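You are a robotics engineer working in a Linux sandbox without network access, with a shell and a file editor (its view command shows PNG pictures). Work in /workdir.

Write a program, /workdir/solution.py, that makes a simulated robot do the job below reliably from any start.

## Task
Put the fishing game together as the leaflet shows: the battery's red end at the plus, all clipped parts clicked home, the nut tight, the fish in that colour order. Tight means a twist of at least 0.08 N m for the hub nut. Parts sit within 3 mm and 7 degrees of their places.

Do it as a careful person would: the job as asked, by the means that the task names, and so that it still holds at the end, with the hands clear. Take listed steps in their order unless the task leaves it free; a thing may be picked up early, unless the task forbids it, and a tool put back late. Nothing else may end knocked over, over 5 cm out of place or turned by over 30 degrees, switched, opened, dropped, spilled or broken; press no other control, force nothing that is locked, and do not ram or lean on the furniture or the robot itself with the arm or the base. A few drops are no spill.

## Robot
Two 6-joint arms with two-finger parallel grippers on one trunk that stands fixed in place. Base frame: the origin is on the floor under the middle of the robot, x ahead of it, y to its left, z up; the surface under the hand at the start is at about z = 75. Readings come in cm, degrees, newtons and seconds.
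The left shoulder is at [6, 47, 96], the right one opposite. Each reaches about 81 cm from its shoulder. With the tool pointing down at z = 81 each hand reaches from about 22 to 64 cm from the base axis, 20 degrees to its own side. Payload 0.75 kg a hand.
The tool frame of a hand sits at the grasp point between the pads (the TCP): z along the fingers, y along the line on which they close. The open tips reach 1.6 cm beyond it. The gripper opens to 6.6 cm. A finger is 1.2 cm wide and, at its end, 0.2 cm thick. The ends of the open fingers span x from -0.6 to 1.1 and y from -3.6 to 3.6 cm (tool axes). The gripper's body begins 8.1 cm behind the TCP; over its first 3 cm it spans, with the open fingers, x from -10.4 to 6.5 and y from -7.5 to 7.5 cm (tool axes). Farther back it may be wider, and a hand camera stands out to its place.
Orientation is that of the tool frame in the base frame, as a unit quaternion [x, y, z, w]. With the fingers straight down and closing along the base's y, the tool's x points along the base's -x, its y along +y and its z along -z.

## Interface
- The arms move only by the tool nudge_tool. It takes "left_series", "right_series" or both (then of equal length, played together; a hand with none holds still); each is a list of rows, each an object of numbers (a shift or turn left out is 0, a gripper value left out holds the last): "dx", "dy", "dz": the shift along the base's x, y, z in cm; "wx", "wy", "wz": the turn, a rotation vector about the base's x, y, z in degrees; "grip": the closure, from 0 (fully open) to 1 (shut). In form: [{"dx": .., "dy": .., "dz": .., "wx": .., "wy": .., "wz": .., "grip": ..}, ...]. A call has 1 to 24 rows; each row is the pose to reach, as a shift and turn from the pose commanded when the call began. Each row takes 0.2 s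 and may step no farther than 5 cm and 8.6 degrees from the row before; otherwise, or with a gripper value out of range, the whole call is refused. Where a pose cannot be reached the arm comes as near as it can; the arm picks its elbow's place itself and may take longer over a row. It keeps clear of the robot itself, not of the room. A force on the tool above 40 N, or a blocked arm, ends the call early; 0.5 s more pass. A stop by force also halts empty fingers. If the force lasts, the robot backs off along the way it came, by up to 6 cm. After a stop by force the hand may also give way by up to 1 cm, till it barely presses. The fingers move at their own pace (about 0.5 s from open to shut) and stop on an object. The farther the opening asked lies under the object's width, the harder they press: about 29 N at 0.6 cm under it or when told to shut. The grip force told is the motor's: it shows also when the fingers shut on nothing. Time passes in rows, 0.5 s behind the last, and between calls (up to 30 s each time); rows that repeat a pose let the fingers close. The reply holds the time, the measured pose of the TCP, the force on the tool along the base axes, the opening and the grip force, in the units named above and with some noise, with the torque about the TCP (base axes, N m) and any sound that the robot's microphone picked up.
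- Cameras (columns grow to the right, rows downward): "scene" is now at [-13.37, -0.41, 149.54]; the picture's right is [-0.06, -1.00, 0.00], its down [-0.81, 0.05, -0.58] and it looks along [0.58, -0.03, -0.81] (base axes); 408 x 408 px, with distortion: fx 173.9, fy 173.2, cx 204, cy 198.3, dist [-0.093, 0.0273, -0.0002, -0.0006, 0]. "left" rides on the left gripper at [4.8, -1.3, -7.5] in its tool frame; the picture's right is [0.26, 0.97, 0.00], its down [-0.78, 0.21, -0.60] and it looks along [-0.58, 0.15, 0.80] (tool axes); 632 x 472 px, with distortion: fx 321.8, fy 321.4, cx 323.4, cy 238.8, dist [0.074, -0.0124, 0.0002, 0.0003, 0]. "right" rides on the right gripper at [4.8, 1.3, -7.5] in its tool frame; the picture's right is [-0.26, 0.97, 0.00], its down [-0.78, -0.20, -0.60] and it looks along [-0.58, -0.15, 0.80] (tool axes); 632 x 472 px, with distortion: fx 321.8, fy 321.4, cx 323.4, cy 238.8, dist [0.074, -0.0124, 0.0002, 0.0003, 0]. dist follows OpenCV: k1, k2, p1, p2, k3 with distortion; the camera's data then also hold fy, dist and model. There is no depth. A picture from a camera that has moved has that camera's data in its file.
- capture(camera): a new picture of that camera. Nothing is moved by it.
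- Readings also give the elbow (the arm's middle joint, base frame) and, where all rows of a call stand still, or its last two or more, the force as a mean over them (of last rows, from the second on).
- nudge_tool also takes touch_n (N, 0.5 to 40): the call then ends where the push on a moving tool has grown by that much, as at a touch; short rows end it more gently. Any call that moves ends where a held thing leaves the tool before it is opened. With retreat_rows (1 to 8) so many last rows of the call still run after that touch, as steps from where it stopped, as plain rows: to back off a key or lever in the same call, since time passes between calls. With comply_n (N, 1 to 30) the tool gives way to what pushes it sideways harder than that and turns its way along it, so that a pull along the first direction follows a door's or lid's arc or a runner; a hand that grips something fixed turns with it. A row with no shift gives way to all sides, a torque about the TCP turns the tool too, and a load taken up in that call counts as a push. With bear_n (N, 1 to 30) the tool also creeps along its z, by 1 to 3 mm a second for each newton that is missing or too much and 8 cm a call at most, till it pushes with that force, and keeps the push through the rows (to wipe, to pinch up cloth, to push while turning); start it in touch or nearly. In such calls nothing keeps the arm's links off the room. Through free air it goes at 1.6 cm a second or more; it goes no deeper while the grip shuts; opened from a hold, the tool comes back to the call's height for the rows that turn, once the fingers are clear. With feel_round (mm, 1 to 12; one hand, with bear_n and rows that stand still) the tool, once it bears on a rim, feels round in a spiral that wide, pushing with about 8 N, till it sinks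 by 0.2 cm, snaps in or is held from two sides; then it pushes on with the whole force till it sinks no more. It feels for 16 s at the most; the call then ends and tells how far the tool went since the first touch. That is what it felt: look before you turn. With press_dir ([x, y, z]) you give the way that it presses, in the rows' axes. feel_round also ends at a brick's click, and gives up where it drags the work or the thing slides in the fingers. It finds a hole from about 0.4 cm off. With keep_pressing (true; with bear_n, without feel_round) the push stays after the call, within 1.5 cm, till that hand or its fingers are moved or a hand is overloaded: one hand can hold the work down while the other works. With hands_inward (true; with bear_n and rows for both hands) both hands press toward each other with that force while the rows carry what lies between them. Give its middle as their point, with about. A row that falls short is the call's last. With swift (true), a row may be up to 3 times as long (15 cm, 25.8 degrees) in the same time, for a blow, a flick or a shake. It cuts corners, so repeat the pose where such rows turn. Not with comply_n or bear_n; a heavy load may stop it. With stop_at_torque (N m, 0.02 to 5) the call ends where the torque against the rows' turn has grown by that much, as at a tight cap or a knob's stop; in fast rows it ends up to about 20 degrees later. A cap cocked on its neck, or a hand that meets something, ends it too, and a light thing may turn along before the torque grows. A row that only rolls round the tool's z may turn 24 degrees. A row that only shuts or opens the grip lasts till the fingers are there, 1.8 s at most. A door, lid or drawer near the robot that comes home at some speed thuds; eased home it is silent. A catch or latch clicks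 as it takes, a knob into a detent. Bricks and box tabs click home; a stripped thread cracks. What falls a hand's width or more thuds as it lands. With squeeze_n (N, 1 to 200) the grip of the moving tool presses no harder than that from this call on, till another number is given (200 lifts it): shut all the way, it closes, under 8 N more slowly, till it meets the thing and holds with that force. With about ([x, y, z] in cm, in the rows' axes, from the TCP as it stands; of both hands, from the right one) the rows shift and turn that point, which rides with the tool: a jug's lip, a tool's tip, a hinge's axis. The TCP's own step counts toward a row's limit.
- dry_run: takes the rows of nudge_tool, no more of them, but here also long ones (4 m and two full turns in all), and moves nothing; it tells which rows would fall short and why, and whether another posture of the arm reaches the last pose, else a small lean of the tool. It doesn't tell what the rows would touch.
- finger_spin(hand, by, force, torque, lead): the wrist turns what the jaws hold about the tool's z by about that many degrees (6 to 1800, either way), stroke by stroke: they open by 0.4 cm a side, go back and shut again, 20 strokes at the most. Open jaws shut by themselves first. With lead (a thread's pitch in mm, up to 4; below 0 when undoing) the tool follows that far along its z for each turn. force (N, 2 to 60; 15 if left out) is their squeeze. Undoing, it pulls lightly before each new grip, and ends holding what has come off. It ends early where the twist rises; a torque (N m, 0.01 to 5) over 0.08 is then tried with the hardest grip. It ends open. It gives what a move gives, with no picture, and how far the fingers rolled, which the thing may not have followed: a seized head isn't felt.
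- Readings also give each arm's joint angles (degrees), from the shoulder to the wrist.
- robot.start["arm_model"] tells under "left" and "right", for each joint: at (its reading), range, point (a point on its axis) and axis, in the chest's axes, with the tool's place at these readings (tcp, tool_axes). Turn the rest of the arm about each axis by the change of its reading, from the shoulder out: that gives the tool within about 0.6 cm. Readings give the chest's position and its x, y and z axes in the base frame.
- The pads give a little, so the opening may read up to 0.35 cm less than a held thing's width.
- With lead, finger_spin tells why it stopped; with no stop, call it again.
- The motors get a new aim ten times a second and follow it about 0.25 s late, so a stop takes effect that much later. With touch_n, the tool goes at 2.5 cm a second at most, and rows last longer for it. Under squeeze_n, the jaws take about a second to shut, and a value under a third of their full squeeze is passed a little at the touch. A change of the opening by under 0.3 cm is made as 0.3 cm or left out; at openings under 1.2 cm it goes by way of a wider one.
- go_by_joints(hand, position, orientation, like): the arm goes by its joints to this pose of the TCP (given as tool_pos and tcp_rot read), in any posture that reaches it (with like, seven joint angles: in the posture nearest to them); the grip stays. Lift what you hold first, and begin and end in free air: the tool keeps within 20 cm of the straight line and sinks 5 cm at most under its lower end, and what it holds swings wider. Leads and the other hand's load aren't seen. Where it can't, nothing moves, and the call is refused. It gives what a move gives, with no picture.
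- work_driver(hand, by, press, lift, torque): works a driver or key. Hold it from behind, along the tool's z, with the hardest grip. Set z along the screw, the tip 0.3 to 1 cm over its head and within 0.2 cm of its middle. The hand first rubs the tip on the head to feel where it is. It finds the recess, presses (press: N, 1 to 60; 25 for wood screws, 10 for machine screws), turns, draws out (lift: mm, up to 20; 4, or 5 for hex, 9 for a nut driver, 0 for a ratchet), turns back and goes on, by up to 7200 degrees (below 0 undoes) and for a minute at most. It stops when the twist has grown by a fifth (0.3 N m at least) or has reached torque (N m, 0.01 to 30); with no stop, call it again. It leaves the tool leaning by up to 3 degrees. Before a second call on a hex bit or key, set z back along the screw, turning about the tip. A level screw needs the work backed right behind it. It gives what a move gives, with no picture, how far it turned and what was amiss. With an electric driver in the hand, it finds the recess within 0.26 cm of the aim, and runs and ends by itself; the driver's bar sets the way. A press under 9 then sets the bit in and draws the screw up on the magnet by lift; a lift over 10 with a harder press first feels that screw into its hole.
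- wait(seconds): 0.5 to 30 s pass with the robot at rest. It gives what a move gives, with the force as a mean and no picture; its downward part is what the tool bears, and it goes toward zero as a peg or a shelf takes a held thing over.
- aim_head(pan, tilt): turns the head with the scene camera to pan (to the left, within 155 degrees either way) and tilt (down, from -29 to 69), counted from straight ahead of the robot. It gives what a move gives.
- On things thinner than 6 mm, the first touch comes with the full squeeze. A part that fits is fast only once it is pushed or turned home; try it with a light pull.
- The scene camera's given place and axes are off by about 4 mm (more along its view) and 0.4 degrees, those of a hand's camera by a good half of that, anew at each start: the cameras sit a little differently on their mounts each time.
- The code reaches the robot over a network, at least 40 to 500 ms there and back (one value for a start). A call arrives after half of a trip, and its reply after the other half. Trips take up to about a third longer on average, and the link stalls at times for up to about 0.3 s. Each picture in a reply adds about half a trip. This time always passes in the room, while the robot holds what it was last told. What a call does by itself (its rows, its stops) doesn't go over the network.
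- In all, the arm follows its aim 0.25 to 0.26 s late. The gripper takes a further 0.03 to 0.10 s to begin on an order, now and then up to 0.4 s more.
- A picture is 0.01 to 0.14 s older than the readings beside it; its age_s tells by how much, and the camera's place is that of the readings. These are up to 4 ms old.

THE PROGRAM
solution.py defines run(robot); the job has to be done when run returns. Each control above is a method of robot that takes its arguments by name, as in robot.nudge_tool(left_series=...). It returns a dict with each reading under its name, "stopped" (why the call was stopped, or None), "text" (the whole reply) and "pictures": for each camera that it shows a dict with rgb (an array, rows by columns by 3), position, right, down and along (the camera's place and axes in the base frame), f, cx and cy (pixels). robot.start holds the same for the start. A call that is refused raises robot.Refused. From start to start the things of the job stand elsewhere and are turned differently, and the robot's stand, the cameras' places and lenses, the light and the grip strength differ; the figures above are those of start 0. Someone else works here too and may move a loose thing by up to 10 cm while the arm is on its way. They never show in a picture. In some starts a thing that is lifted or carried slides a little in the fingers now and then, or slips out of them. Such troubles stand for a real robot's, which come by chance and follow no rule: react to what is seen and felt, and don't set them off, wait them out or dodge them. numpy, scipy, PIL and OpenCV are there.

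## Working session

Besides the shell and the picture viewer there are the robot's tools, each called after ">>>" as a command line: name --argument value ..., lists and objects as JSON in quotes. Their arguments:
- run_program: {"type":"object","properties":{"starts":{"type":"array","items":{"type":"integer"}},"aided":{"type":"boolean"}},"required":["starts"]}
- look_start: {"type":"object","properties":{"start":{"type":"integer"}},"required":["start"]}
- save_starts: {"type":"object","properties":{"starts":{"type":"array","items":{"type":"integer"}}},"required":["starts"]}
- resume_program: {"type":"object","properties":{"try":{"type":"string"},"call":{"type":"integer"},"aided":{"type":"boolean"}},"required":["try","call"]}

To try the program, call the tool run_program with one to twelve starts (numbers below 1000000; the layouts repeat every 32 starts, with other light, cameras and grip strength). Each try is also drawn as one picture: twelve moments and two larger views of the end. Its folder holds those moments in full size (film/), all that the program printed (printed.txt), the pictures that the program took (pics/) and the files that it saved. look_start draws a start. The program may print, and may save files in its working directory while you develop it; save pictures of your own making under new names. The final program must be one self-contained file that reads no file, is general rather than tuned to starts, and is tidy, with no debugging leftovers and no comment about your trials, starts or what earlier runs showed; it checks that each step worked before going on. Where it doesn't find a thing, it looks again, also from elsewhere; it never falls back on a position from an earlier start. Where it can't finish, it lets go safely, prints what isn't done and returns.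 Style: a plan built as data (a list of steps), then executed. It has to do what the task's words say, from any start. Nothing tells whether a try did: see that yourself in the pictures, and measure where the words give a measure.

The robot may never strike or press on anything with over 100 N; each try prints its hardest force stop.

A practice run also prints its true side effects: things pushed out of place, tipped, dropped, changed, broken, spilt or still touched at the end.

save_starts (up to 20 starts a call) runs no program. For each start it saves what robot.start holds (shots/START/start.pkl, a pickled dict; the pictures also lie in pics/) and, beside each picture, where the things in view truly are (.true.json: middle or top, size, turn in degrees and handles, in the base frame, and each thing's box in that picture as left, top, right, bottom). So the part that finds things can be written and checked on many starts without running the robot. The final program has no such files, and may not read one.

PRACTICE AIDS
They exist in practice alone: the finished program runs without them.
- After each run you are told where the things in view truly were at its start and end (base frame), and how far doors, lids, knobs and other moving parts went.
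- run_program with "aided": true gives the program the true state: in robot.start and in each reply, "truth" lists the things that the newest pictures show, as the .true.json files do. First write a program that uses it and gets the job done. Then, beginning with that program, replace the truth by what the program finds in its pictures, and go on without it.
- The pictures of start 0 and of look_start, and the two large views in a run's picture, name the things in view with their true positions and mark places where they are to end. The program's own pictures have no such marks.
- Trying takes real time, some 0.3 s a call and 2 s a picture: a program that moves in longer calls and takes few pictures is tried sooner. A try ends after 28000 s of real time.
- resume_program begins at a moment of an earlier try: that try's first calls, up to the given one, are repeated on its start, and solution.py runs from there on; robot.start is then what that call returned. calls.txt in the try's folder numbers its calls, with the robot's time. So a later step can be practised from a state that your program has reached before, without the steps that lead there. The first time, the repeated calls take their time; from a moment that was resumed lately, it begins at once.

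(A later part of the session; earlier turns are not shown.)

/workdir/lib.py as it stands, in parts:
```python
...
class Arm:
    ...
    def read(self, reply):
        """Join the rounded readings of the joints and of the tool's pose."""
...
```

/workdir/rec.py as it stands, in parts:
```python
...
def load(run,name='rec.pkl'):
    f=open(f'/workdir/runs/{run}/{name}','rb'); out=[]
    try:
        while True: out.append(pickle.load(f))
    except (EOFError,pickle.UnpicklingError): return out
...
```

```bash
cd /workdir && sed -n "205,260p" runs/034_start14/log.txt | cut -c1-230; echo; sed -n "35,135p" runs/034_start21/log.txt | cut -c1-230
```

```text
  in hand 0.5 0.52 [-0.03  0.01 -0.01  2.    0.59 -0.13] base 0.76 [-0.  0.] [-4.1  -0.53  8.82] #77 true [-4.2, -0.5, 8.7] t3
  turntable 0.36 [0.05 3.83 4.93] -1.9
  TAP [0. 0.] rim 1.2 (0.12 -0.05 0.92) [0.5, 1.8, 2.4]
  turntable 0.34 [0.05 3.81 4.93] -1.6
  refit white fish 0.5 0.5 0.91 [0.26 0.02 0.18] [-3.72 -0.66  5.78] 1 #78 true [-3.9, -0.6, 5.6] t0
===== rod 0 1257.7 1149.2
leg rod right cost 0.2 1.2 tilt 10 None
  refit rod 0.58 0.58 0.92 [ 0.12 -0.04 -0.01] [-13.45 -25.02   2.47] 1 #79 true [-10.0, -25.0, 2.5] t0
  at part [-0.03 -0.04 -0.04] width 1.05
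  in hand 0.59 0.62 [-0.06 -0.02  0.1   0.03 -1.24 -0.19] base 0.4 [-0.02 -0.08] [ 9.07 -0.79  6.78] #80 true [-10.0, -25.0, 2.5] t0
  TAP [0. 0.] rim 0.1 (-0.01 -0.08 -0.20) [-12.4, -11.0, 4.6]
  PRESS 13 [ 0.03 -0.06 -0.21] False [10.2, 8.8, 5.3]
  PRESS 21 [ 0.02 -0.32 -0.29] False [-2.8, -1.3, 13.2]
  PRESS 28 [ 0.01 -0.31 -0.28] False [15.4, 14.1, 20.0]
  refit rod 0.58 0.57 0.85 [-0.   -0.32  0.  ] [ 9.2  -1.37  4.6 ] 1 #81 true [-10.0, -25.0, 2.5] t0
TROUBLE the rod does not sit at its place
closer rod [ 9.1 -1.5  4.7] 0.35 3 [('rod', [9.2, -1.5, 4.7], 0.35), ('rod', [9.1, -1.5, 4.8], 0.43), ('rod', [9.1, -1.4, 4.9], 0.46)]
  missing []
===== rod 1 1308.7 1149.2
leg rod right cost 0.7 0.9 tilt 23 None
  refit rod 0.58 0.58 0.94 [ 0.07 -0.02 -0.02] [ 9.19 -1.45  4.85] 1 #85 true [-10.0, -25.0, 2.5] t0
  at part [-0.01  0.01  0.09] width 1.05
  in hand 0.6 0.64 [-0.13 -0.02  0.   -0.24 -0.17  0.51] base 0.5 [0.06 0.02] [ 8.99 -1.15  6.44] #86 true [-10.0, -25.0, 2.5] t0
  TAP [0. 0.] rim 0.1 (-0.03 0.04 -0.11) [-12.2, -7.4, 5.5]
  PRESS 13 [-0.11 -0.02 -0.15] False [10.8, 6.9, 6.6]
  PRESS 21 [-0.09 -0.11 -0.17] False [15.8, 13.3, 15.6]
  PRESS 28 [-0.08 -0.48 -0.26] False [3.8, 4.2, 23.4]
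  refit rod 0.53 0.54 0.93 [ 0.04 -0.43 -0.03] [ 9.24 -1.48  4.57] 1 #87 true [-10.0, -25.0, 2.5] t0
TROUBLE the rod does not sit at its place
closer rod [ 9.2 -1.5  4.7] 0.4 3 [('rod', [9.1, -1.4, 4.8], 0.39), ('rod', [9.1, -1.5, 4.8], 0.45), ('rod', [9.1, -1.4, 4.9], 0.47)]
  missing []
===== rod 2 1361.5 1149.2
leg rod right cost 2.2 0.9 tilt 23 None
  refit rod 0.58 0.58 0.94 [ 0.08 -0.07 -0.02] [ 9.2  -1.5   4.84] 1 #91 true [-10.0, -25.0, 2.5] t0
  off part [-0.13 -0.09 -0.29] [-1.7, -2.6, 2.7]
  off part [-0.16 -0.1  -0.29] [-4.7, -2.7, 3.2]
  at part [ 0.01 -0.17 -0.18] width 1.05
  in hand 0.58 0.65 [ 0.04 -0.01  0.06 -0.3  -3.6  -0.03] base 0.54 [ 0.02 -0.03] [ 9.15 -0.95  6.31] #92 true [-10.0, -25.0, 2.5] t0
  TAP [0. 0.] rim 0.1 (-0.05 0.04 -0.11) (-0.03 0.05 -0.13) [-4.8, -3.2, 8.4]
  PRESS 13 [-0.1  -0.01 -0.12] False [7.6, 5.6, 6.2]
  PRESS 21 [-0.08 -0.04 -0.13] True [9.8, 7.1, 13.3]
===== rod 0 1395.6 1149.2
leg rod right cost 0.0 0.0 tilt 1 None
  refit rod 0.57 0.57 0.93 [ 0.05 -0.04 -0.01] [ -9.93 -25.01   2.56] 0 #93 true [-10.0, -25.0, 2.5] t0
  at part [-0.02 -0.06 -0.09] width 1.05
  in hand 0.46 0.53 [-0.08  0.01 -0.18  0.1   4.38  0.92] base 0.7 [-0.09  0.08] [-9.31 -0.89  6.42] #94 true [-9.4, -0.9, 6.6] t1
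  TAP [0. 0.] rim 0.1 (0.12 -0.01 0.22) [-2.8, -3.1, 8.8]
  PRESS 13 [0.09 0.12 0.11] True [1.5, 1.6, 19.6]
  turntable 0.32 [0.04 3.8  4.94] -1.4
  refit white fish 0.6 0.6 0.76 [0.04 0.06 0.08] [5.92 2.68 5.68] 1 #95 true [5.9, 2.7, 5.6] t0
  refit white fish 0.63 0.63 0.91 [0.03 0.13 0.05] [-1.89  9.61  5.65] 0 #96 true [-1.9, 9.6, 5.6] t0
  refit white fish 0.63 0.63 0.89 [0.13 0.04 0.1 ] [-3.84 -0.66  5.7 ] 1 #97 true [-3.9, -0.6, 5.6] t0
  refit red fish 0.51 0.51 0.82 [ 0.08 -0.01 -0.01] [-0.06 -2.2   5.59] 1 #98 true [-0.2, -2.1, 5.6] t0
  refit red fish 0.6 0.59 0.96 [0.15 0.1  0.03] [5.42 6.77 5.63] 1 #99 true [5.3, 6.8, 5.6] t0
  refit red fish 0.63 0.63 0.92 [0.11 0.02 0.05] [-5.01  6.95  5.65] 1 #100 true [-5.1, 7.0, 5.6] t0
  refit yellow fish 0.6 0.6 0.59 [0.06 0.   0.03] [ 3.81 -0.88  5.63] 1 #101 true [3.8, -0.9, 5.6] t0

  at part [ 0.01 -0.05 -0.12] width 2.1
  in hand 0.46 0.51 [ 0.    0.01 -0.09  0.24  3.52  0.14] base 0.54 [0.03 0.03] [-0.1  -6.89  5.45] #21 true [-0.1, -6.8, 5.4] t1
  TAP [0. 0.] rim 0.33 (0.06 -0.04 0.19) (0.04 -0.04 0.15) (-0.05 -0.03 0.23) (-0.05 -0.03 0.20) (-0.14 -0.04 0.16) (-0.14 -0.03 0.23) (-0.12 -0.03 0.21) (-0.06 -0.03 0.13) [-4.2, -4.8, 5.6]
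  in hand 0.44 0.44 [ 0.01  0.   -0.01  0.02 -0.07  0.23] base 0.6 [-0.05 -0.07] [ 0.08 -6.74  5.26] #22 true [0.0, -6.7, 5.2] t3
  TAP [-0.02  0.05] rim 0.33 (0.14 -0.01 0.21) (0.14 -0.01 0.14) (0.10 0.00 0.15) (-0.05 0.01 0.23) (-0.05 -0.01 0.24) (-0.08 -0.03 0.25) (-0.08 -0.04 0.26) (-0.10 -0.04 0.26) [13.6, 13.7, 2.5]
  in hand 0.44 0.39 [ 0.   -0.    0.01 -0.2   0.34  0.18] base 0.59 [-0.03 -0.01] [ 0.04 -6.93  5.27] #23 true [0.0, -6.9, 5.2] t4
  TAP [-0.05  0.08] rim 0.33 (0.10 0.16 0.52) (0.19 0.16 0.51) (0.18 0.15 0.52) (-0.01 0.12 0.53) (-0.02 0.12 0.54) (-0.13 0.10 0.54) [7.1, 6.3, 7.7]
  in hand 0.46 0.46 [-0.   -0.    0.    0.19  0.09  0.03] base 0.58 [ 0.06 -0.  ] [-0.03 -6.78  5.27] #24 true [-0.1, -6.7, 5.3] t3
  TAP [-0.02  0.08] rim 0.33 (0.08 0.02 0.23) (0.07 0.02 0.21) (0.06 -0.00 0.14) (-0.06 -0.00 0.23) (-0.08 0.01 0.23) (-0.08 -0.00 0.21) (-0.10 -0.01 0.23) (-0.09 -0.01 0.22) [7.5, 8.4, 3.2]
  in hand 0.44 0.44 [ 0.   -0.   -0.   -0.19  0.33  0.02] base 0.58 [-0.06  0.01] [ 0.01 -6.82  5.38] #25 true [0.0, -6.8, 5.4] t4
  TAP [ 0.1  -0.07] rim 0.33 (0.11 -0.11 0.22) (0.05 -0.09 0.21) (0.04 -0.07 0.19) (0.01 -0.08 0.22) (0.01 -0.08 0.22) (-0.03 -0.11 0.24) (-0.04 -0.10 0.24) (-0.06 -0.12 0.26) [-4.1, -5.8, 0.3]
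  in hand 0.45 0.45 [ 0.   -0.    0.    0.1   0.04  0.08] base 0.59 [ 0.   -0.03] [-0.06 -6.79  5.41] #26 true [-0.1, -6.8, 5.4] t3
  TAP [-0.05  0.08] rim 0.33 (0.08 -0.02 0.19) (0.07 0.00 0.17) (0.01 -0.01 0.19) (-0.02 -0.01 0.20) (-0.02 -0.03 0.23) (-0.03 -0.03 0.23) (-0.05 -0.04 0.23) (-0.07 -0.04 0.25) [11.6, 12.6, 1.3]
  in hand 0.45 0.44 [-0.   -0.   -0.    0.02  0.03  0.05] base 0.61 [0.03 0.03] [-0.16 -6.93  5.07] #27 true [-0.2, -6.9, 5.0] t4
  TAP [-0.07  0.1 ] rim 0.33 (0.12 0.17 0.50) (0.24 0.19 0.52) (0.22 0.19 0.51) (0.10 0.19 0.54) (0.07 0.18 0.52) (-0.08 0.18 0.52) (-0.15 0.16 0.54) [-2.1, -0.3, 5.7]
  in hand 0.46 0.45 [ 0.   -0.   -0.    0.15  0.24  0.01] base 0.6 [0.04 0.02] [-0.1  -6.92  5.26] #28 true [-0.1, -6.9, 5.2] t4
  TAP [ 0.18 -0.12] rim 0.33 (0.06 -0.06 0.22) (0.04 -0.06 0.23) (0.04 -0.07 0.18) (-0.01 -0.08 0.21) (-0.04 -0.07 0.23) (-0.07 -0.06 0.20) (-0.12 -0.06 0.26) (-0.11 -0.05 0.25) [6.0, 8.5, 1.7]
TROUBLE the motor does not go in
  in hand 0.47 0.46 [-0.01 -0.02  0.05  0.07 -0.05  0.29] base 0.68 [-0.04 -0.06] [-5.97 -2.89  7.12] #29 true [-6.0, -2.9, 7.1] t4
  refit motor 0.54 0.54 0.91 [-0.02 -0.01 -0.  ] [-5.97 -3.02  4.75] 4 #30 true [-6.1, -3.0, 4.7] t0
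===== motor 1 487.9 228.3
leg motor right cost 0.0 0.2 tilt 4 None
  refit motor 0.55 0.54 0.92 [-0.03  0.09 -0.02] [-6.   -2.93  4.73] 2 #31 true [-6.1, -3.0, 4.7] t0
  off part [-0.2  -0.13 -0.36] [2.1, 2.1, 3.2]
  at part [0.14 0.19 0.06] width 2.1
  in hand 0.53 0.54 [ 0.04  0.   -0.01 -1.76  1.14 -0.28] base 0.54 [0.02 0.02] [-0.   -7.15  5.32] #32 true [0.0, -7.2, 5.4] t3
  TAP [0. 0.] rim 0.33 (-0.02 0.03 0.08) [-7.1, -6.6, 3.1]
  PRESS 13 [-0.07  0.    0.04] False [-1.3, -3.2, 7.6]
  PRESS 21 [-0.    0.01 -0.09] True [-7.0, -8.8, 22.2]
===== cog 0 523.1 228.3
leg cog left cost 1.2 3.0 tilt 19 None
  refit cog 0.56 0.56 0.89 [ 0.13  0.02 -0.  ] [-14.28  31.93   2.13] 0 #33 true [-14.4, 31.9, 2.0] t0
  at part [-0.16  0.06  0.01] width 2.06
  in hand 0.27 0.36 [-0.44  0.   -0.    1.64  0.89  5.65] base 0.58 [ 0.05 -0.  ] [-0.04 -5.98  7.35] #34 true [0.0, -6.1, 7.2] t1
  TAP [0. 0.] rim 0.9 (-0.08 0.05 0.59) [-0.5, 1.2, 5.9]
  PRESS 13 [-0.    0.13  0.07] True [1.4, -0.5, 18.9]
===== housing 0 528.2 559.3
leg housing right cost 2.0 1.1 tilt 10 None
  refit housing 0.05 0.16 0.38 [-0.69 -0.24  0.01] [ -4.53 -29.21   2.46] 0 #35 true [-4.6, -23.7, 2.4] t0
TROUBLE the housing is not where it should be
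  stock nut [-13.92  17.5    2.21] 1 0.7
  missing []
===== housing 1 580.9 564.6
leg housing right cost 1.5 0.0 tilt 1 None
  refit housing 0.62 0.61 0.95 [0.04 0.06 0.02] [ -4.65 -23.65   2.43] 1 #36 true [-4.6, -23.7, 2.4] t0
  at part [-0.1  -0.09  0.  ] width 5.8
  in hand 0.75 0.75 [-0.03 -0.   -0.04  0.03 -0.22  0.07] base 0.64 [-0.05 -0.  ] [-0.06 -8.75  6.36] #37 true [-0.1, -8.8, 6.3] t0
  TAP [0. 0.] rim 0.1 (0.05 0.04 0.15) [-4.9, -4.7, 8.1]
  PRESS 13 [0.03 0.06 0.12] False [5.1, 5.2, 19.1]
  PRESS 21 [0.   0.05 0.05] True [-7.7, -9.0, 26.0]
===== turntable 0 610.0 564.6
leg turntable left cost 0.1 0.2 tilt 10 None
  refit turntable 0.83 0.83 0.96 [0.   0.08 0.  ] [ 3.98 25.55  2.81] 0 #38 true [4.0, 25.5, 2.8] t0
  at part [-0.14  0.07 -0.02] width 3.04
  in hand 0.71 0.71 [-0.05  0.02  0.   -0.03  0.19  0.14] base 0.2 [ 0.07 -0.02] [-0.16  3.55 11.  ] #39 true [-0.2, 3.5, 11.0] t0
  TAP [0. 0.] rim 4.05 (-0.02 0.02 3.70) [1.2, -1.5, 1.8]
  SINK [0.07 0.07 0.13]
  SINK [0.07 0.07 0.13]
  SINK [0.07 0.07 0.13]
  SINK [0.07 0.07 0.13]
  PRESS 4 [ 0.01  0.1  -0.03] False [7.8, -6.8, -0.4]
  refit turntable 0.72 0.72 0.96 [-0.    0.09 -0.  ] [-0.    3.89  4.95] 0 #40 true [0.0, 3.9, 5.0] t0
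===== nut 0 614.7 645.1
leg nut left cost 0.1 0.2 tilt 9 None
  refit nut 0.72 0.72 0.87 [-0.   -0.01 -0.01] [-13.92  17.49   2.2 ] 1 #41 true [-13.9, 17.5, 2.1] t0
  at part [-0.01  0.05  0.04] width 2.48
  in hand 0.48 0.53 [ 0.02  0.01 -0.01  0.6   0.55  0.19] base 0.78 [-0.03  0.07] [-0.12  3.91  9.76] #42 true [-0.2, 4.0, 9.7] t2
  TAP [0. 0.] rim 0.6 (0.09 0.03 0.41) (0.05 0.02 0.04) [1.2, -2.3, 4.5]
  PRESS 4 [ 0.03 -0.02  0.05] False [8.6, -9.3, -0.1]
  refit nut 0.58 0.58 0.91 [ 0.06  0.03 -0.04] [0.06 3.83 7.66] 5 #43 true [0.0, 3.8, 7.7] t0
===== nut 0 614.7 676.3
  stroke left 300 tilt 0
[0.13, 0.1] friction 0.11413825425248882
  grip [-0.05  0.1  -0.05] 2.52 14.6[0.1, 0.13]  turned 300 [-0.09  0.02 -0.07] 2.5 twist 0.0 0 [-1.3, 2.1, -5.0] 708.3 
  grip [-0.14  0.14 -0.24] 2.48 14.5[0.11, 0.13]  turned 600 [-0.17  0.05 -0.19] 2.46 twist 0.0 0 [6.1, -5.8, -0.1] 748.3 
  grip [-0.09 -0.01 -0.14] 2.5 14.2[0.17, 0.15]  turned 900 [ 0.13  0.09 -0.61] 2.46 twist 0.05 0 [-11.0, 12.6, -4.4] 783.4 
  grip [-0.01 -0.09  0.04] 2.46 14.8[0.17, 0.14]  turned 1200 [-0.07 -0.03 -0.46] 2.46 twist 0.04 0 [-2.3, 2.7, -4.2] 821.0 
  grip [ 0.01 -0.16 -0.06] 2.48 15.2[0.14, 0.15]  turned 1500 [ 0.22  0.06 -0.03] 2.46 twist 0.03 0 [7.9, -8.9, -2.9] 859.2 
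  grip [-0.06  0.08 -0.19] 2.46 14.5[0.16, 0.12]  turned 1800 [-0.01  0.01 -0.18] 2.46 twist 0.03 0 [-9.0, 10.0, -1.2] 896.5 
  grip [-0.22  0.28 -0.98] 0.0 6.7TROUBLE the fingers have not got the nut
===== nut 1 614.7 921.1
  stroke left 300 tilt 0
[0.12, 0.09] friction 0.10532862605913669
  grip [-0.16  0.01 -0.33] 0.0 2.5TROUBLE the fingers have not got the nut
===== nut 2 614.7 938.4
  stroke left 300 tilt 0
[0.12, 0.12] friction 0.12104709948644547
  grip [ 0.04 -0.18 -0.26] 2.46 14.5[0.17, 0.17]  turned 300 [ 0.21 -0.   -0.29] 2.46 twist 0.05 0 [-12.1, 12.6, 0.3] 964.6 
  grip [-0.   -0.12  0.48] 2.46 14.0  STOP stopped in row 11 (left hand): the torque grew by the amount asked; the commanded pose is now the measured one []
[0.0, -0.0]  turned 354 [-0.18 -0.19  0.45] 2.48 twist -0.12 1 [2.7, -3.3, -0.9] 994.0 
  grip [-0.02 -0.01  0.17] 2.46 17.7[0.32, 0.32]  turned 378 [0.35 0.24 0.22] 2.42 twist 0.2 2 [5.2, -7.3, 7.3] 1003.9 
  grip [0.09 0.04 0.09] 2.44 19.9[0.27, 0.27]  turned 402 [0.3  0.02 0.07] 2.42 twist 0.15 3 [-6.0, 4.4, 1.5] 1014.5 
  grip [-0.02  0.   -0.17] 2.48 17.7[0.24, 0.22]  turned 426 [ 0.12 -0.05 -0.14] 2.48 twist 0.11 4 [2.1, -5.6, 6.6] 1024.8 
  refit nut 0.55 0.55 0.86 [ 0.07 -0.06  0.1 ] [0.07 3.74 7.2 ] 1 #44 true [0.0, 3.8, 7.1] t0
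  turntable 0.69 [0.09 3.73 4.97] -0.6
===== red fish 0 614.7 1038.0
leg red fish right cost 0.1 0.2 tilt 10 None
  refit red fish 0.51 0.51 0.87 [ 0.02 -0.05  0.01] [  2.21 -30.27   3.12] 0 #45 true [2.2, -30.2, 3.1] t0
  at part [0.01 0.07 0.06] width 2.42
  in hand 0.66 0.67 [-0.01 -0.01 -0.04 -0.78 -0.63 -0.06] base 0.56 [ 0.07 -0.06] [-0.08 -1.98  8.69] #46 true [-0.1, -2.0, 8.7] t1
  turntable 0.65 [0.01 3.82 4.97] -0.6
```

```bash
cd /workdir && sed -n "92,122p" runs/034_start6/log.txt | cut -c1-230; echo; sed -n "186,215p" runs/034_start6/log.txt | cut -c1-230; echo;  sed -n "150,178p" runs/034_start15/log.txt | cut -c1-230; echo; sed -n "158,172p" runs/034_start13/log.txt | cut -c1-230
```

```text
  refit nut 0.66 0.67 0.93 [-0.04  0.02  0.03] [-0.04  3.82  7.13] 0 #47 true [0.0, 3.8, 7.1] t0
  turntable 0.61 [-0.05  3.85  4.96] 39.6
===== red fish 0 474.3 864.2
leg red fish right cost 0.0 0.0 tilt 1 None
  refit red fish 0.51 0.51 0.91 [-0.04  0.05  0.03] [  2.26 -30.15   3.08] 1 #48 true [2.2, -30.2, 3.1] t0
  off part [-0.2  -0.04 -0.26] [0.5, -0.5, 2.3]
  off part [-0.23 -0.04 -0.25] [2.3, 1.2, 3.2]
  at part [ 0.02  0.04 -0.15] width 2.42
  in hand 0.45 0.49 [-0.04  0.01  0.1   0.27 -3.43  0.19] base 0.66 [-0.09  0.04] [-0.1  -2.34  8.86] #49 true [-0.3, -2.2, 9.0] t1
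  turntable 0.77 [0.04 3.86 4.95] -0.6
  TAP [0. 0.] rim 1.2 (0.03 0.02 0.95) [-0.3, -0.6, 2.8]
  in hand 0.46 0.47 [-0.03 -0.    0.06  0.23  0.22  0.09] base 0.65 [0. 0.] [ 0.13 -2.25  8.52] #50 true [0.0, -2.0, 8.7] t4
  turntable 0.76 [0.04 3.84 4.93] 0.4
  TAP [ 0.   -0.02] rim 1.2 (0.14 -0.07 1.02) (0.11 -0.07 0.87) [-4.1, -4.1, 5.0]
  in hand 0.48 0.49 [-0.02 -0.    0.03 -0.13 -0.03  0.17] base 0.64 [-0.   -0.02] [ 0.03 -2.29  8.31] #51 true [-0.2, -2.1, 8.5] t4
  turntable 0.78 [0.03 3.86 4.93] 0.6
  TAP [ 0.   -0.02] rim 1.2 (0.04 -0.05 0.87) [2.0, 1.1, 3.1]
TROUBLE the red fish does not go in
  in hand 0.44 0.55 [ 0.22  0.04 -0.31  0.16  3.9  -0.01] base 0.61 [-0.    0.03] [-6.28 -4.83  7.91] #52 true [-6.3, -4.9, 8.0] t4
  refit red fish 0.48 0.48 0.89 [ 0.13 -0.06  0.01] [-5.74 -4.98  5.11] 4 #53 true [-6.0, -4.9, 5.1] t0
===== red fish 1 925.7 869.6
leg red fish right cost 0.0 0.0 tilt 4 None
  refit red fish 0.48 0.48 0.92 [-0.11  0.01 -0.  ] [-5.86 -4.97  5.11] 1 #54 true [-6.0, -4.9, 5.1] t0
  at part [-0.04 -0.01  0.04] width 2.42
  in hand 0.51 0.51 [-0.05  0.02  0.01 -0.59 -1.3  -0.04] base 0.62 [ 0.03 -0.05] [ 0.05 -2.41  8.52] #55 true [0.0, -2.4, 8.5] t3
  turntable 0.68 [0.02 3.84 4.94] 0.3
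  TAP [0. 0.] rim 1.2 (0.07 -0.04 0.92) [1.7, 1.8, 3.1]
  turntable 0.67 [0.02 3.79 4.94] 0.0
  refit red fish 0.53 0.52 0.94 [ 0.08 -0.06  0.14] [ 0.08 -2.26  5.74] 1 #56 true [0.0, -2.2, 5.6] t0
===== yellow fish 0 954.4 869.6
leg yellow fish right cost 0.1 0.2 tilt 9 None

  turntable 0.37 [0.02 3.79 4.93] -0.7
  TAP [0. 0.] rim 1.2 (-0.21 -0.02 0.65) [-4.3, -9.3, 1.4]
  turntable 0.31 [0.02 3.83 4.94] 0.7
  refit yellow fish 0.39 0.4 0.82 [ 0.01 -0.08  0.13] [-5.89  2.6   5.73] 1 #78 true [-5.9, 2.6, 5.6] t0
===== white fish 0 1164.0 869.6
leg white fish right cost 0.0 0.0 tilt 3 None
  refit white fish 0.49 0.49 0.89 [ 0.1  -0.01  0.05] [ 11.18 -24.53   3.11] 1 #79 true [11.0, -24.6, 3.1] t0
  at part [-0.03  0.09 -0.1 ] width 2.42
  in hand 0.36 0.38 [-0.06  0.01  0.06  0.19 -5.13  0.24] base 0.65 [0.05 0.02] [-3.82 -0.94  8.69] #80 true [-4.0, -0.7, 8.7] t2
  turntable 0.39 [0.03 3.82 4.93] 0.4
  TAP [0. 0.] rim 1.2 (0.18 0.02 1.07) (0.17 0.03 1.04) (0.14 0.03 0.99) (-0.11 -0.00 1.00) (-0.11 -0.01 0.98) [4.3, 5.5, 6.9]
  in hand 0.42 0.45 [-0.04  0.01  0.06 -0.05 -0.1   0.01] base 0.66 [0.02 0.02] [-3.83 -0.95  8.44] #81 true [-4.0, -0.7, 8.5] t7
  turntable 0.45 [0.06 3.82 4.93] -1.7
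  TAP [0. 0.] rim 1.2 (0.02 -0.06 0.96) [-7.6, -10.0, 2.4]
  in hand 0.41 0.44 [-0.1  -0.02  0.05  0.51 -3.42 -0.06] base 0.68 [-0.  0.] [-4.01 -0.6   8.61] #82 true [-4.2, -0.2, 8.7] t7
  turntable 0.36 [0.08 3.84 4.92] -1.8
  TAP [-0.02  0.03] rim 1.2 (0.03 0.01 0.89) [-3.8, -5.3, 5.1]
TROUBLE the white fish does not go in
  in hand 0.48 0.48 [ 0.04 -0.01  0.03  0.78  2.79  0.03] base 0.6 [-0.03  0.05] [-6.03 -5.07  7.48] #83 true [-6.1, -4.7, 7.7] t11
  refit white fish 0.21 0.62 0.96 [-0.17  0.6   0.03] [-6.2  -4.29  5.13] 5 #84 true [-6.3, -4.1, 5.1] t0
===== white fish 1 1219.9 869.6
leg white fish right cost 0.0 0.0 tilt 5 None
  refit white fish 0.49 0.49 0.93 [-0.03  0.09  0.03] [-6.23 -4.2   5.16] 2 #85 true [-6.3, -4.1, 5.1] t0
  off part [-0.07 -0.14 -0.23] [1.1, 2.2, 3.0]
  off part [-0.17 -0.21 -0.38] [0.2, 0.3, 3.4]
  at part [0.05 0.05 0.05] width 2.42
  in hand 0.55 0.56 [-0.06  0.04 -0.02 -0.22 -2.09  0.14] base 0.65 [ 0.02 -0.02] [-4.26 -0.54  8.62] #86 true [-4.3, -0.5, 8.5] t3
  turntable 0.32 [0.08 3.84 4.93] -1.9
  TAP [0. 0.] rim 1.2 (-0.04 0.03 0.64) [-6.9, -11.3, 0.8]
  turntable 0.27 [0.1  3.84 4.94] -0.7

  refit red fish 0.6 0.6 0.81 [-0.03  0.    0.1 ] [-5.28  6.72  5.7 ] 1 #53 true [-5.3, 6.6, 5.6] t0
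===== yellow fish 0 944.5 435.8
leg yellow fish right cost 1.1 4.2 tilt 29 None
  refit yellow fish 0.64 0.65 0.82 [-0.01  0.05  0.01] [ 22.95 -30.95   1.27] 1 #54 true [22.9, -31.0, 1.2] t78
  off part [-0.21  0.04 -0.22] [0.3, -0.4, 3.6]
  at part [0.05 0.09 0.1 ] width 2.42
  in hand 0.46 0.55 [ 0.05 -0.01  0.32  0.06  7.85  0.97] base 0.76 [0.04 0.06] [-5.91  3.06  8.66] #55 true [-5.9, 2.7, 8.9] t0
  turntable 0.46 [-0.02  3.76  4.96] 1.1
  TAP [0. 0.] rim 1.2 (-0.11 0.02 0.81) [-3.5, -2.9, 4.8]
  in hand 0.53 0.51 [-0.   -0.01  0.    0.45 -1.06  0.56] base 0.63 [-0.09  0.04] [-5.98  2.49  8.33] #56 true [-6.1, 2.1, 8.6] t10
  turntable 0.43 [0.02 3.78 4.96] 1.7
  TAP [0. 0.] rim 1.2 (-0.09 0.04 0.74) [-3.0, -3.2, 4.0]
  in hand 0.46 0.49 [-0.01 -0.02  0.06  0.38 -1.28  0.36] base 0.71 [ 0.03 -0.12] [-5.91  2.73  8.36] #57 true [-6.0, 2.2, 8.7] t12
  turntable 0.39 [-0.02  3.77  4.96] 2.4
  TAP [0.03 0.  ] rim 1.2 (0.00 -0.10 0.76) [-3.3, -3.0, 4.6]
TROUBLE the yellow fish does not go in
  in hand 0.41 0.58 [ 0.23  0.03 -0.44 -0.27 -6.88 -0.16] base 0.81 [0.03 0.06] [-6.   -5.33  7.73] #58 true [-6.0, -5.5, 7.8] t11
  refit yellow fish 0.54 0.53 0.38 [ 0.05 -0.22 -0.  ] [-6.01 -5.2   5.1 ] 2 #59 true [-6.0, -5.3, 5.1] t0
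===== yellow fish 1 1006.5 435.8
leg yellow fish right cost 0.0 0.0 tilt 2 None
  refit yellow fish 0.5 0.5 0.83 [-0.01  0.02  0.02] [-6.02 -5.19  5.12] 1 #60 true [-6.0, -5.3, 5.1] t0
  at part [-0.09 -0.23 -0.13] width 2.42
  in hand 0.53 0.6 [ 0.03  0.05 -0.13 -0.84  1.01 -0.23] base 0.68 [0.01 0.03] [-6.13  2.11  8.57] #61 true [-6.2, 2.1, 8.4] t2
  turntable 0.53 [-0.    3.82  4.96] 1.9
  TAP [0. 0.] rim 1.2 (0.13 0.01 0.81) [-1.1, -1.1, 3.0]
  turntable 0.42 [-0.    3.78  4.97] -1.4
  refit yellow fish 0.51 0.51 0.82 [0.11 0.07 0.05] [-5.83  2.98  5.65] 2 #62 true [-5.8, 3.0, 5.6] t0
===== white fish 0 1033.8 435.8
leg white fish right cost 0.0 0.0 tilt 1 None

  in hand 0.65 0.62 [-0.05  0.01 -0.02 -0.38 -1.35 -0.03] base 0.55 [0.05 0.01] [-13.06 -10.91   5.42] #68 true [-13.1, -11.0, 5.3] t1
  refit white fish 0.59 0.59 0.91 [ 0.05 -0.04  0.05] [-12.86 -10.91   3.15] 1 #69 true [-12.9, -10.9, 3.1] t0
leg white fish left cost 0.0 0.0 tilt 1 None
  refit white fish 0.03 0.09 0.0 [ 0.18  0.03 -0.  ] [-12.69 -10.88   3.15] 0 #70 true [-12.8, -14.0, 3.1] t0
TROUBLE the white fish is not where it should be
  stock yellow fish [ 16.49 -34.35   1.77] 1 0.33
  missing []
===== white fish 1 1191.7 1180.6
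leg white fish left cost 0.0 0.0 tilt 1 None
  refit white fish 0.54 0.54 0.94 [ 0.03 -0.01  0.06] [-12.81 -13.99   3.1 ] 0 #71 true [-12.8, -14.0, 3.1] t0
  at part [0.02 0.07 0.12] width 2.4
  in hand 0.59 0.59 [-0.06 -0.   -0.03 -0.52  0.21 -0.  ] base 0.66 [0.06 0.02] [-2.01  9.28  8.75] #72 true [-2.1, 9.3, 8.8] t1
  turntable 0.45 [0.02 3.78 4.93] 0.3
  TAP [0. 0.] rim 1.2 (-0.11 -0.01 0.69) [-4.8, 3.4, 1.7]
  turntable 0.46 [0.   3.78 4.96] 0.9
```

```bash
cd /workdir && cat t37.py calls.py; cat > t40.py <<'EOF'
"""rod presses"""
import sys,glob,re
for d in sorted(sum((glob.glob(f'/workdir/runs/{p}_start*') for p in sys.argv[1:]),[])):
    try: L=open(d+'/log.txt').read().splitlines()
    except OSError: continue
    on=False;row=''
    for l in L:
        if l.startswith('====='):
            if row: print(d[-11:],row)
            row=''; on='rod' in l
        if not on: continue
        if l.startswith('leg'): row+=' '.join(l.split()[2:3]+l.split()[6:8])+' '
        if 'in hand' in l: row+='@'+re.findall(r'\[([^\]]*)\]',l)[2].split()[0]+' '
        if 'TAP' in l: row+='tap '+re.findall(r'\(([^)]*)\)',l)[-1]+' '
        if 'PRESS' in l or 'THUMB' in l: row+='| '+l.split()[0][0]+l.split()[1]+' '+' '.join(re.findall(r'\[([^\]]*)\]',l)[0].split())+(' CLICK' if 'True' in l else '')+' '
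    if row: print(d[-11:],row)
EOF
python3 t40.py 032 033 034
```

```text
from snap import *
R=Run(sys.argv[1]); t0,t1=float(sys.argv[2]),float(sys.argv[3]); names=sys.argv[4:]
for n,(c,k,r) in enumerate(R.L):
    if t0<r.get('time',0)<t1:
        T=r.get('truth') or []; b=[t for t in T if t['name']=='game base']
        print(n,c[:6],r['time'],r.get('left_force'),r.get('heard',''),[(t['centre'],t['tilt'],t['yaw'],t.get('foot_top_z')) for t in T if t['name'] in names])
"""calls.py RUN t0 t1 [arm] : short list of the calls between two times"""
import sys,rec,numpy as np
np.set_printoptions(precision=2,suppress=True,linewidth=200)
L=rec.load(sys.argv[1]); a,b=map(float,sys.argv[2:4]); t=0
for i,(n,k,r) in enumerate(L):
    t=r.get('time',t)
    if a<=t<=b:
        h='left' if 'left_series' in k or k.get('hand')=='left' or k.get('camera')=='left' else 'right'
        rows=k.get(h+'_series',[]); last=rows[-1] if rows else {}
        print(i,n[:5],h[0],t,len(rows),np.array([last.get(x,0) for x in('dx','dy','dz')]),round(last.get('grip',-1),2),{x:y for x,y in k.items() if 'series' not in x and x not in('like','position','orientation','hand','camera')} or '',r.get(h+'_tool_pos',''),r.get(h+'_force',''),r.get(h+'_width',''),r.get(h+'_grasp_force',''),r.get('heard',''),r.get('stopped') or '')
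032_start16 right tilt 10 @9.07 tap 0.10 -0.02 0.02 
032_start16 right tilt 0 @-9.33 tap 0.01 -0.04 0.09 | P13 -0.05 -0.14 0.11 CLICK 
032_start20 right tilt 10 @9.16 tap 0.14 0.01 -0.16 | P13 0.07 0.12 -0.22 CLICK 
032_start20 right tilt 1 @-9.28 tap 0.02 0.03 0.15 | P13 0.05 -0.05 0.05 | P21 0.04 -0. 0.02 CLICK 
/032_start8 right tilt 20 @9.05 tap 0.12 0.04 -0.01 | P13 0.05 0.03 -0.2 CLICK 
/032_start8 right tilt 10 @-9.57 tap 0.06 -0.01 0.15 | P13 0.02 0.05 0.12 | P21 0.05 0.03 0.1 CLICK 
/033_start1 right tilt 20 @9.02 tap 0.07 0.00 -0.14 
/033_start1 right tilt 0 @-9.6 tap 0.04 -0.02 0.03 | P13 0.06 0.03 -0.01 CLICK 
033_start10 right tilt 0 @9.06 tap 0.10 -0.04 0.09 | P13 0.03 0.04 -0.01 | P21 0.13 0.08 -0.12 CLICK 
033_start10 right tilt 0 @-9.4 tap 0.05 -0.03 -0.00 | P13 0.02 0.01 0.05 | P21 0.06 -0.01 0.05 CLICK 
/033_start3 right tilt 10 @8.93 tap 0.04 -0.00 -0.13 
/033_start3 right tilt 0 @-9.36 tap 0.07 0.08 -0.08 | P13 -0.03 0.13 -0.1 CLICK 
033_start32 right tilt 0 @8.82 tap 0.06 -0.03 0.13 | P13 0.06 0.14 -0.1 CLICK 
033_start32 right tilt 0 @-9.13 tap 0.02 -0.03 0.06 | P13 0.06 0. 0.04 CLICK 
033_start37 right tilt 20 @9.03 tap 0.00 0.00 -0.11 | P13 -0.02 -0.08 -0.14 CLICK 
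033_start37 right tilt 1 @-9.19 tap 0.05 0.02 0.16 | P13 0.11 0.07 0.07 CLICK 
/033_start4 right tilt 21 @8.96 tap 0.11 0.04 -0.03 | P13 0.08 0.1 -0.13 CLICK 
/033_start4 right tilt 1 @-9.56 tap -0.05 -0.05 0.02 | P13 -0.01 -0.14 -0.02 | P21 -0.06 -0.25 -0.06 | P28 -0.08 -0.29 -0.09 | T13 0.08 0.13 -0.1 CLICK 
033_start50 right tilt 13 @9.08 tap 0.12 0.04 0.20 | P13 0.08 0.1 0.07 CLICK 
033_start50 right tilt 0 @-9.39 tap 0.00 -0.01 0.08 | P13 0.02 0.01 0.01 CLICK 
/033_start7 right tilt 21 @8.84 tap 0.09 0.00 -0.12 
/033_start7 right tilt 1 @-9.23 tap 0.09 0.02 0.15 | P13 0.01 0.07 0.04 | P21 0.04 0.06 -0.02 CLICK 
034_start11 right tilt 0 @8.97 tap -0.01 -0.03 0.00 | P13 -0.05 -0.12 -0.06 | P21 -0.04 -0.2 -0.07 | P28 -0.06 -0.42 -0.15 | T13 -0.02 -0.01 0.04 | T21 0.01 0.01 0. | T28 -0. 0.02 -0.02 
034_start11 right tilt 0 @9. tap 0.05 -0.04 0.03 | P13 -0.01 -0.02 -0.01 | P21 -0.01 -0.11 -0.05 CLICK 
034_start11 right tilt 0 @-9.2 tap -0.00 0.01 0.10 | P13 -0.03 -0.11 0.05 | P21 -0.04 -0.11 0.02 CLICK 
034_start12 right tilt 0 @9.12 tap 0.00 -0.03 0.10 | P13 0.01 -0.02 -0.04 CLICK 
034_start12 right tilt 0 @-9.13 tap 0.13 0.08 0.22 
034_start13 right tilt 21 @8.9 tap 0.01 -0.06 -0.06 | P13 0. -0.14 -0.09 CLICK 
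034_start13 right tilt 2 @-9.27 tap 0.12 -0.04 0.05 | P13 0.07 0.06 0.01 CLICK 
034_start14 right tilt 10 @9.07 tap -0.01 -0.08 -0.20 | P13 0.03 -0.06 -0.21 | P21 0.02 -0.32 -0.29 | P28 0.01 -0.31 -0.28 
034_start14 right tilt 23 @8.99 tap -0.03 0.04 -0.11 | P13 -0.11 -0.02 -0.15 | P21 -0.09 -0.11 -0.17 | P28 -0.08 -0.48 -0.26 
034_start14 right tilt 23 @9.15 tap -0.03 0.05 -0.13 | P13 -0.1 -0.01 -0.12 | P21 -0.08 -0.04 -0.13 CLICK 
034_start14 right tilt 1 @-9.31 tap 0.12 -0.01 0.22 | P13 0.09 0.12 0.11 CLICK 
034_start15 right tilt 0 @9.1 tap 0.04 0.04 -0.05 | P13 -0.04 0. -0.01 | P21 0. -0.03 -0.04 CLICK 
034_start15 right tilt 0 @-9.42 tap 0.02 -0.01 -0.10 | P13 -0.03 -0.03 -0.06 | P21 0. -0.09 -0.08 CLICK 
034_start17 right tilt 20 @9.34 tap 0.03 -0.03 -0.04 | P13 0.09 0.01 -0.09 CLICK 
034_start17 right tilt 0 @-9.32 tap 0.12 -0.06 0.22 | P13 0.08 0.12 0.07 CLICK 
034_start19 right tilt 10 @8.95 tap 0.02 -0.08 -0.21 | P13 -0.01 -0.28 -0.22 | P21 -0.03 -0.43 -0.24 | P28 -0.06 -0.44 -0.25 | T13 -0.12 -0.05 -0.13 | T21 -0.08 -0.04 -0.19 | T28 -0.44 -0.17 -0.31 
034_start19 right tilt 21 @9.17 tap -0.02 -0.05 -0.26 | P13 -0.09 -0.11 -0.22 | P21 -0.13 -0.17 -0.26 | P28 -0.14 -0.21 -0.26 CLICK 
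034_start19 right tilt 1 @-9.47 tap -0.02 -0.04 0.03 | P13 0.05 -0. 0.04 | P21 0.03 -0.04 0.02 CLICK 
034_start21 right tilt 10 @9.05 tap 0.08 -0.05 -0.11 | P13 0.05 -0.02 -0.14 | P21 -0.01 -0.1 -0.12 CLICK 
034_start21 right tilt 1 @-9.44 tap 0.12 -0.03 0.17 | P13 0.11 0.07 0.12 CLICK 
/034_start6 right tilt 1 @9.13 tap 0.06 0.09 -0.11 | P13 -0.04 0.12 -0.13 | P21 -0.02 -0.05 -0.21 CLICK 
/034_start6 right tilt 0 @-9.32 tap 0.10 0.03 0.24 | P13 0.02 0.09 0.17 CLICK 
/034_start9 right tilt 10 @9.27 tap 0.06 -0.05 -0.28 
/034_start9 right tilt 0 @-9.42 tap -0.02 -0.03 0.21 | P13 0.04 0.01 0.22 CLICK 
```

```bash
cd /workdir && cat snap.py | head -40; cat > t41.py <<'EOF'
import sys,glob,rec,numpy as np
for d in sorted(sum((glob.glob(f'/workdir/runs/{p}_start*') for p in sys.argv[1:]),[])):
    try: L=rec.load(d)
    except Exception as e:
        try: L=rec.load(d.split('/')[-1])
        except Exception as e: print(d,e); continue
    last={}
    T=[r['truth'] for c,k,r in L if r.get('truth')]
    if not T: continue
    t=T[-1]
    b=[x for tt in T for x in tt if x['name']=='game base'][-1]
    o=np.r_[b['centre'][:2],75]
    print(d[-11:],'base yaw',b.get('yaw'),[(x['name'][:6],(np.array(x['centre'])-o).round(1).tolist(),x.get('tilt'),x.get('yaw')) for x in t if 'rod' in x['name']])
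EOF
python3 t41.py 033 034
```

```text
"""offline access to what a dev run recorded"""
from tools import *
import rec
lib.LOG=sys.stdout; lib.DEBUG=lambda *a:''
class Run:
    def __init__(s,name):
        s.name=name; s.L=rec.load(name); s.S=rec.load(name,'snap.pkl')
    def of(s,tag): return [x for x in s.S if x['tag']==tag]
    def views(s,x):
        out=[]
        for n,where,tint,mask in x['views']:
            _,k,r=s.L[n]; v=View(rec.unpack(r)['pictures'][k['camera']],where,tint); v.open=cv2.imdecode(mask,0); v.n=n; out.append(v)
        return out
    def parts(s,P):
        out=[]
        for name,where,placed,clicked,score in P:
            p=Part(KINDS[name],where,score); p.placed,p.clicked=placed,clicked; out.append(p)
        return out
    def truth(s,x):
        T={}
        for n in [v[0] for v in x.get('views',[])] or [x['n']]:
            for t in s.L[n][2].get('truth') or []:
                if t['name'] in TRUE: T[t['name'],tuple(np.round(t['centre']))]=(TRUE[t['name']],np.array(t['centre'])-x['o'],t['tilt'])
        return list(T.values())
    def job(s,x):
        class R:
            start=rec.unpack(s.L[0][2]); Refused=Trouble
            go_by_joints=staticmethod(lambda **k:s.L[0][2])
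        j=Job(R,[KINDS[p[0]] for p in x['parts']]); j.parts=s.parts(x['parts'])
        for a,(e,stand,q) in zip(j.arms,x['arms']): a.stand=stand; a.set_errors(e); a.angles=q
        return j
FIXED=[(BOARD,np.eye(4)),(BASE,np.eye(4)),(FITTINGS,np.eye(4))]
/033_start1 base yaw -90.0 [('fishin', [9.2, -1.0, 4.6], 13, -90.0)]Traceback (most recent call last):
  File "/workdir/t41.py", line 11, in <module>
    b=[x for tt in T for x in tt if x['name']=='game base'][-1]
      ~~~~~~~~~~~~~~~~~~~~~~~~~~~~~~~~~~~~~~~~~~~~~~~~~~~~~^^^^
IndexError: list index out of range
```

```bash
cd /workdir && cat > t41.py <<'EOF'
import sys,glob,rec,numpy as np
for d in sorted(sum((glob.glob(f'/workdir/runs/{p}_start*') for p in sys.argv[1:]),[])):
    L=rec.load(d.split('/')[-1])
    T=[r['truth'] for c,k,r in L if r.get('truth')]
    if not T: continue
    B=[x for tt in T for x in tt if 'base' in x['name']]
    if not B: print(d,set(x['name'] for tt in T for x in tt)); continue
    b=B[-1]
    o=np.r_[b['centre'][:2],75]
    R={}
    for tt in T[-12:]:
        for x in tt:
            if 'rod' in x['name']: R[x['centre'][0]>o[0]]=((np.array(x['centre'])-o).round(1).tolist(),x.get('tilt'),x.get('yaw'))
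    print(d[-11:],'base yaw',b.get('yaw'),R)
EOF
python3 t41.py 033 034; grep -n "ROD\b\|rod" src/b_shapes.py src/e_parts.py
```

```text
/033_start1 base yaw -90.0 {np.True_: ([9.2, -1.0, 4.6], 13, -90.0), np.False_: ([-9.2, -1.0, 4.6], 1, -90.0)}
/workdir/runs/033_start10 {'drive cog', 'red fish', 'white fish', 'pond turntable', 'motor housing', 'fishing rod', 'geared motor', 'yellow fish', 'game battery', 'hub nut'}
/033_start3 base yaw -90.0 {np.True_: ([9.2, -1.1, 4.6], 21, -90.0), np.False_: ([-9.2, -1.0, 4.6], 1, -90.0)}
/workdir/runs/033_start32 {'drive cog', 'red fish', 'white fish', 'pond turntable', 'motor housing', 'fishing rod', 'geared motor', 'yellow fish', 'game battery', 'hub nut'}
033_start37 base yaw -90.0 {np.True_: ([9.2, -1.1, 4.6], 16, -90.0), np.False_: ([-9.2, -1.0, 4.6], 0, -90.0)}
/033_start4 base yaw -90.0 {np.False_: ([-9.2, -1.1, 4.6], 0, -90.0), np.True_: ([9.2, -1.0, 4.6], 15, -90.0)}
/workdir/runs/033_start50 {'drive cog', 'red fish', 'white fish', 'pond turntable', 'motor housing', 'fishing rod', 'geared motor', 'yellow fish', 'game battery', 'hub nut'}
/workdir/runs/033_start7 {'drive cog', 'red fish', 'white fish', 'pond turntable', 'motor housing', 'fishing rod', 'geared motor', 'yellow fish', 'game battery', 'hub nut'}
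034_start11 base yaw -90.0 {np.True_: ([9.2, -1.0, 4.6], 2, -90.0), np.False_: ([-9.2, -1.1, 4.6], 2, -90.0)}
/workdir/runs/034_start12 {'drive cog', 'red fish', 'white fish', 'pond turntable', 'motor housing', 'fishing rod', 'geared motor', 'yellow fish', 'game battery', 'hub nut'}
/workdir/runs/034_start13 {'drive cog', 'red fish', 'white fish', 'pond turntable', 'motor housing', 'fishing rod', 'geared motor', 'yellow fish', 'game battery', 'hub nut'}
/workdir/runs/034_start14 {'drive cog', 'red fish', 'white fish', 'pond turntable', 'motor housing', 'fishing rod', 'geared motor', 'yellow fish', 'game battery', 'hub nut'}
/workdir/runs/034_start15 {'drive cog', 'red fish', 'white fish', 'pond turntable', 'motor housing', 'fishing rod', 'geared motor', 'yellow fish', 'game battery', 'hub nut'}
034_start17 base yaw -90.0 {np.False_: ([-9.2, -0.9, 4.6], 1, -90.0), np.True_: ([9.2, -1.0, 4.6], 29, -90.0)}
034_start19 base yaw -90.0 {np.False_: ([-9.3, -1.0, 4.6], 0, -90.0)}
/workdir/runs/034_start21 {'drive cog', 'red fish', 'white fish', 'pond turntable', 'motor housing', 'fishing rod', 'geared motor', 'yellow fish', 'game battery', 'hub nut'}
/workdir/runs/034_start6 {'drive cog', 'red fish', 'white fish', 'pond turntable', 'motor housing', 'fishing rod', 'geared motor', 'yellow fish', 'game battery', 'hub nut'}
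/workdir/runs/034_start9 {'drive cog', 'red fish', 'white fish', 'pond turntable', 'motor housing', 'fishing rod', 'geared motor', 'yellow fish', 'game battery', 'hub nut'}
src/b_shapes.py:12:    inner = itertools.product(*zip(np.add(low, radius), np.subtract(high, radius)))
src/b_shapes.py:26:def rod_clips(x):
src/b_shapes.py:45:    *rod_clips(-9.2), *rod_clips(9.2),
src/b_shapes.py:81:               for a, b, z in itertools.product((-1, 1), (-1, 1), (-.6, .02))]
src/b_shapes.py:99:ROD = Shape([
src/e_parts.py:10:        for (rank, point), lean, sign in itertools.product(enumerate(points), leans, (1, -1)):
src/e_parts.py:84:    Kind('rod', ROD, 0, [LYING], Marks((ORANGE,), -5.5, 1.2, [LYING], 20, 1, shifted(np.eye(4), np.outer([-1, 0, 1], Z))),
```

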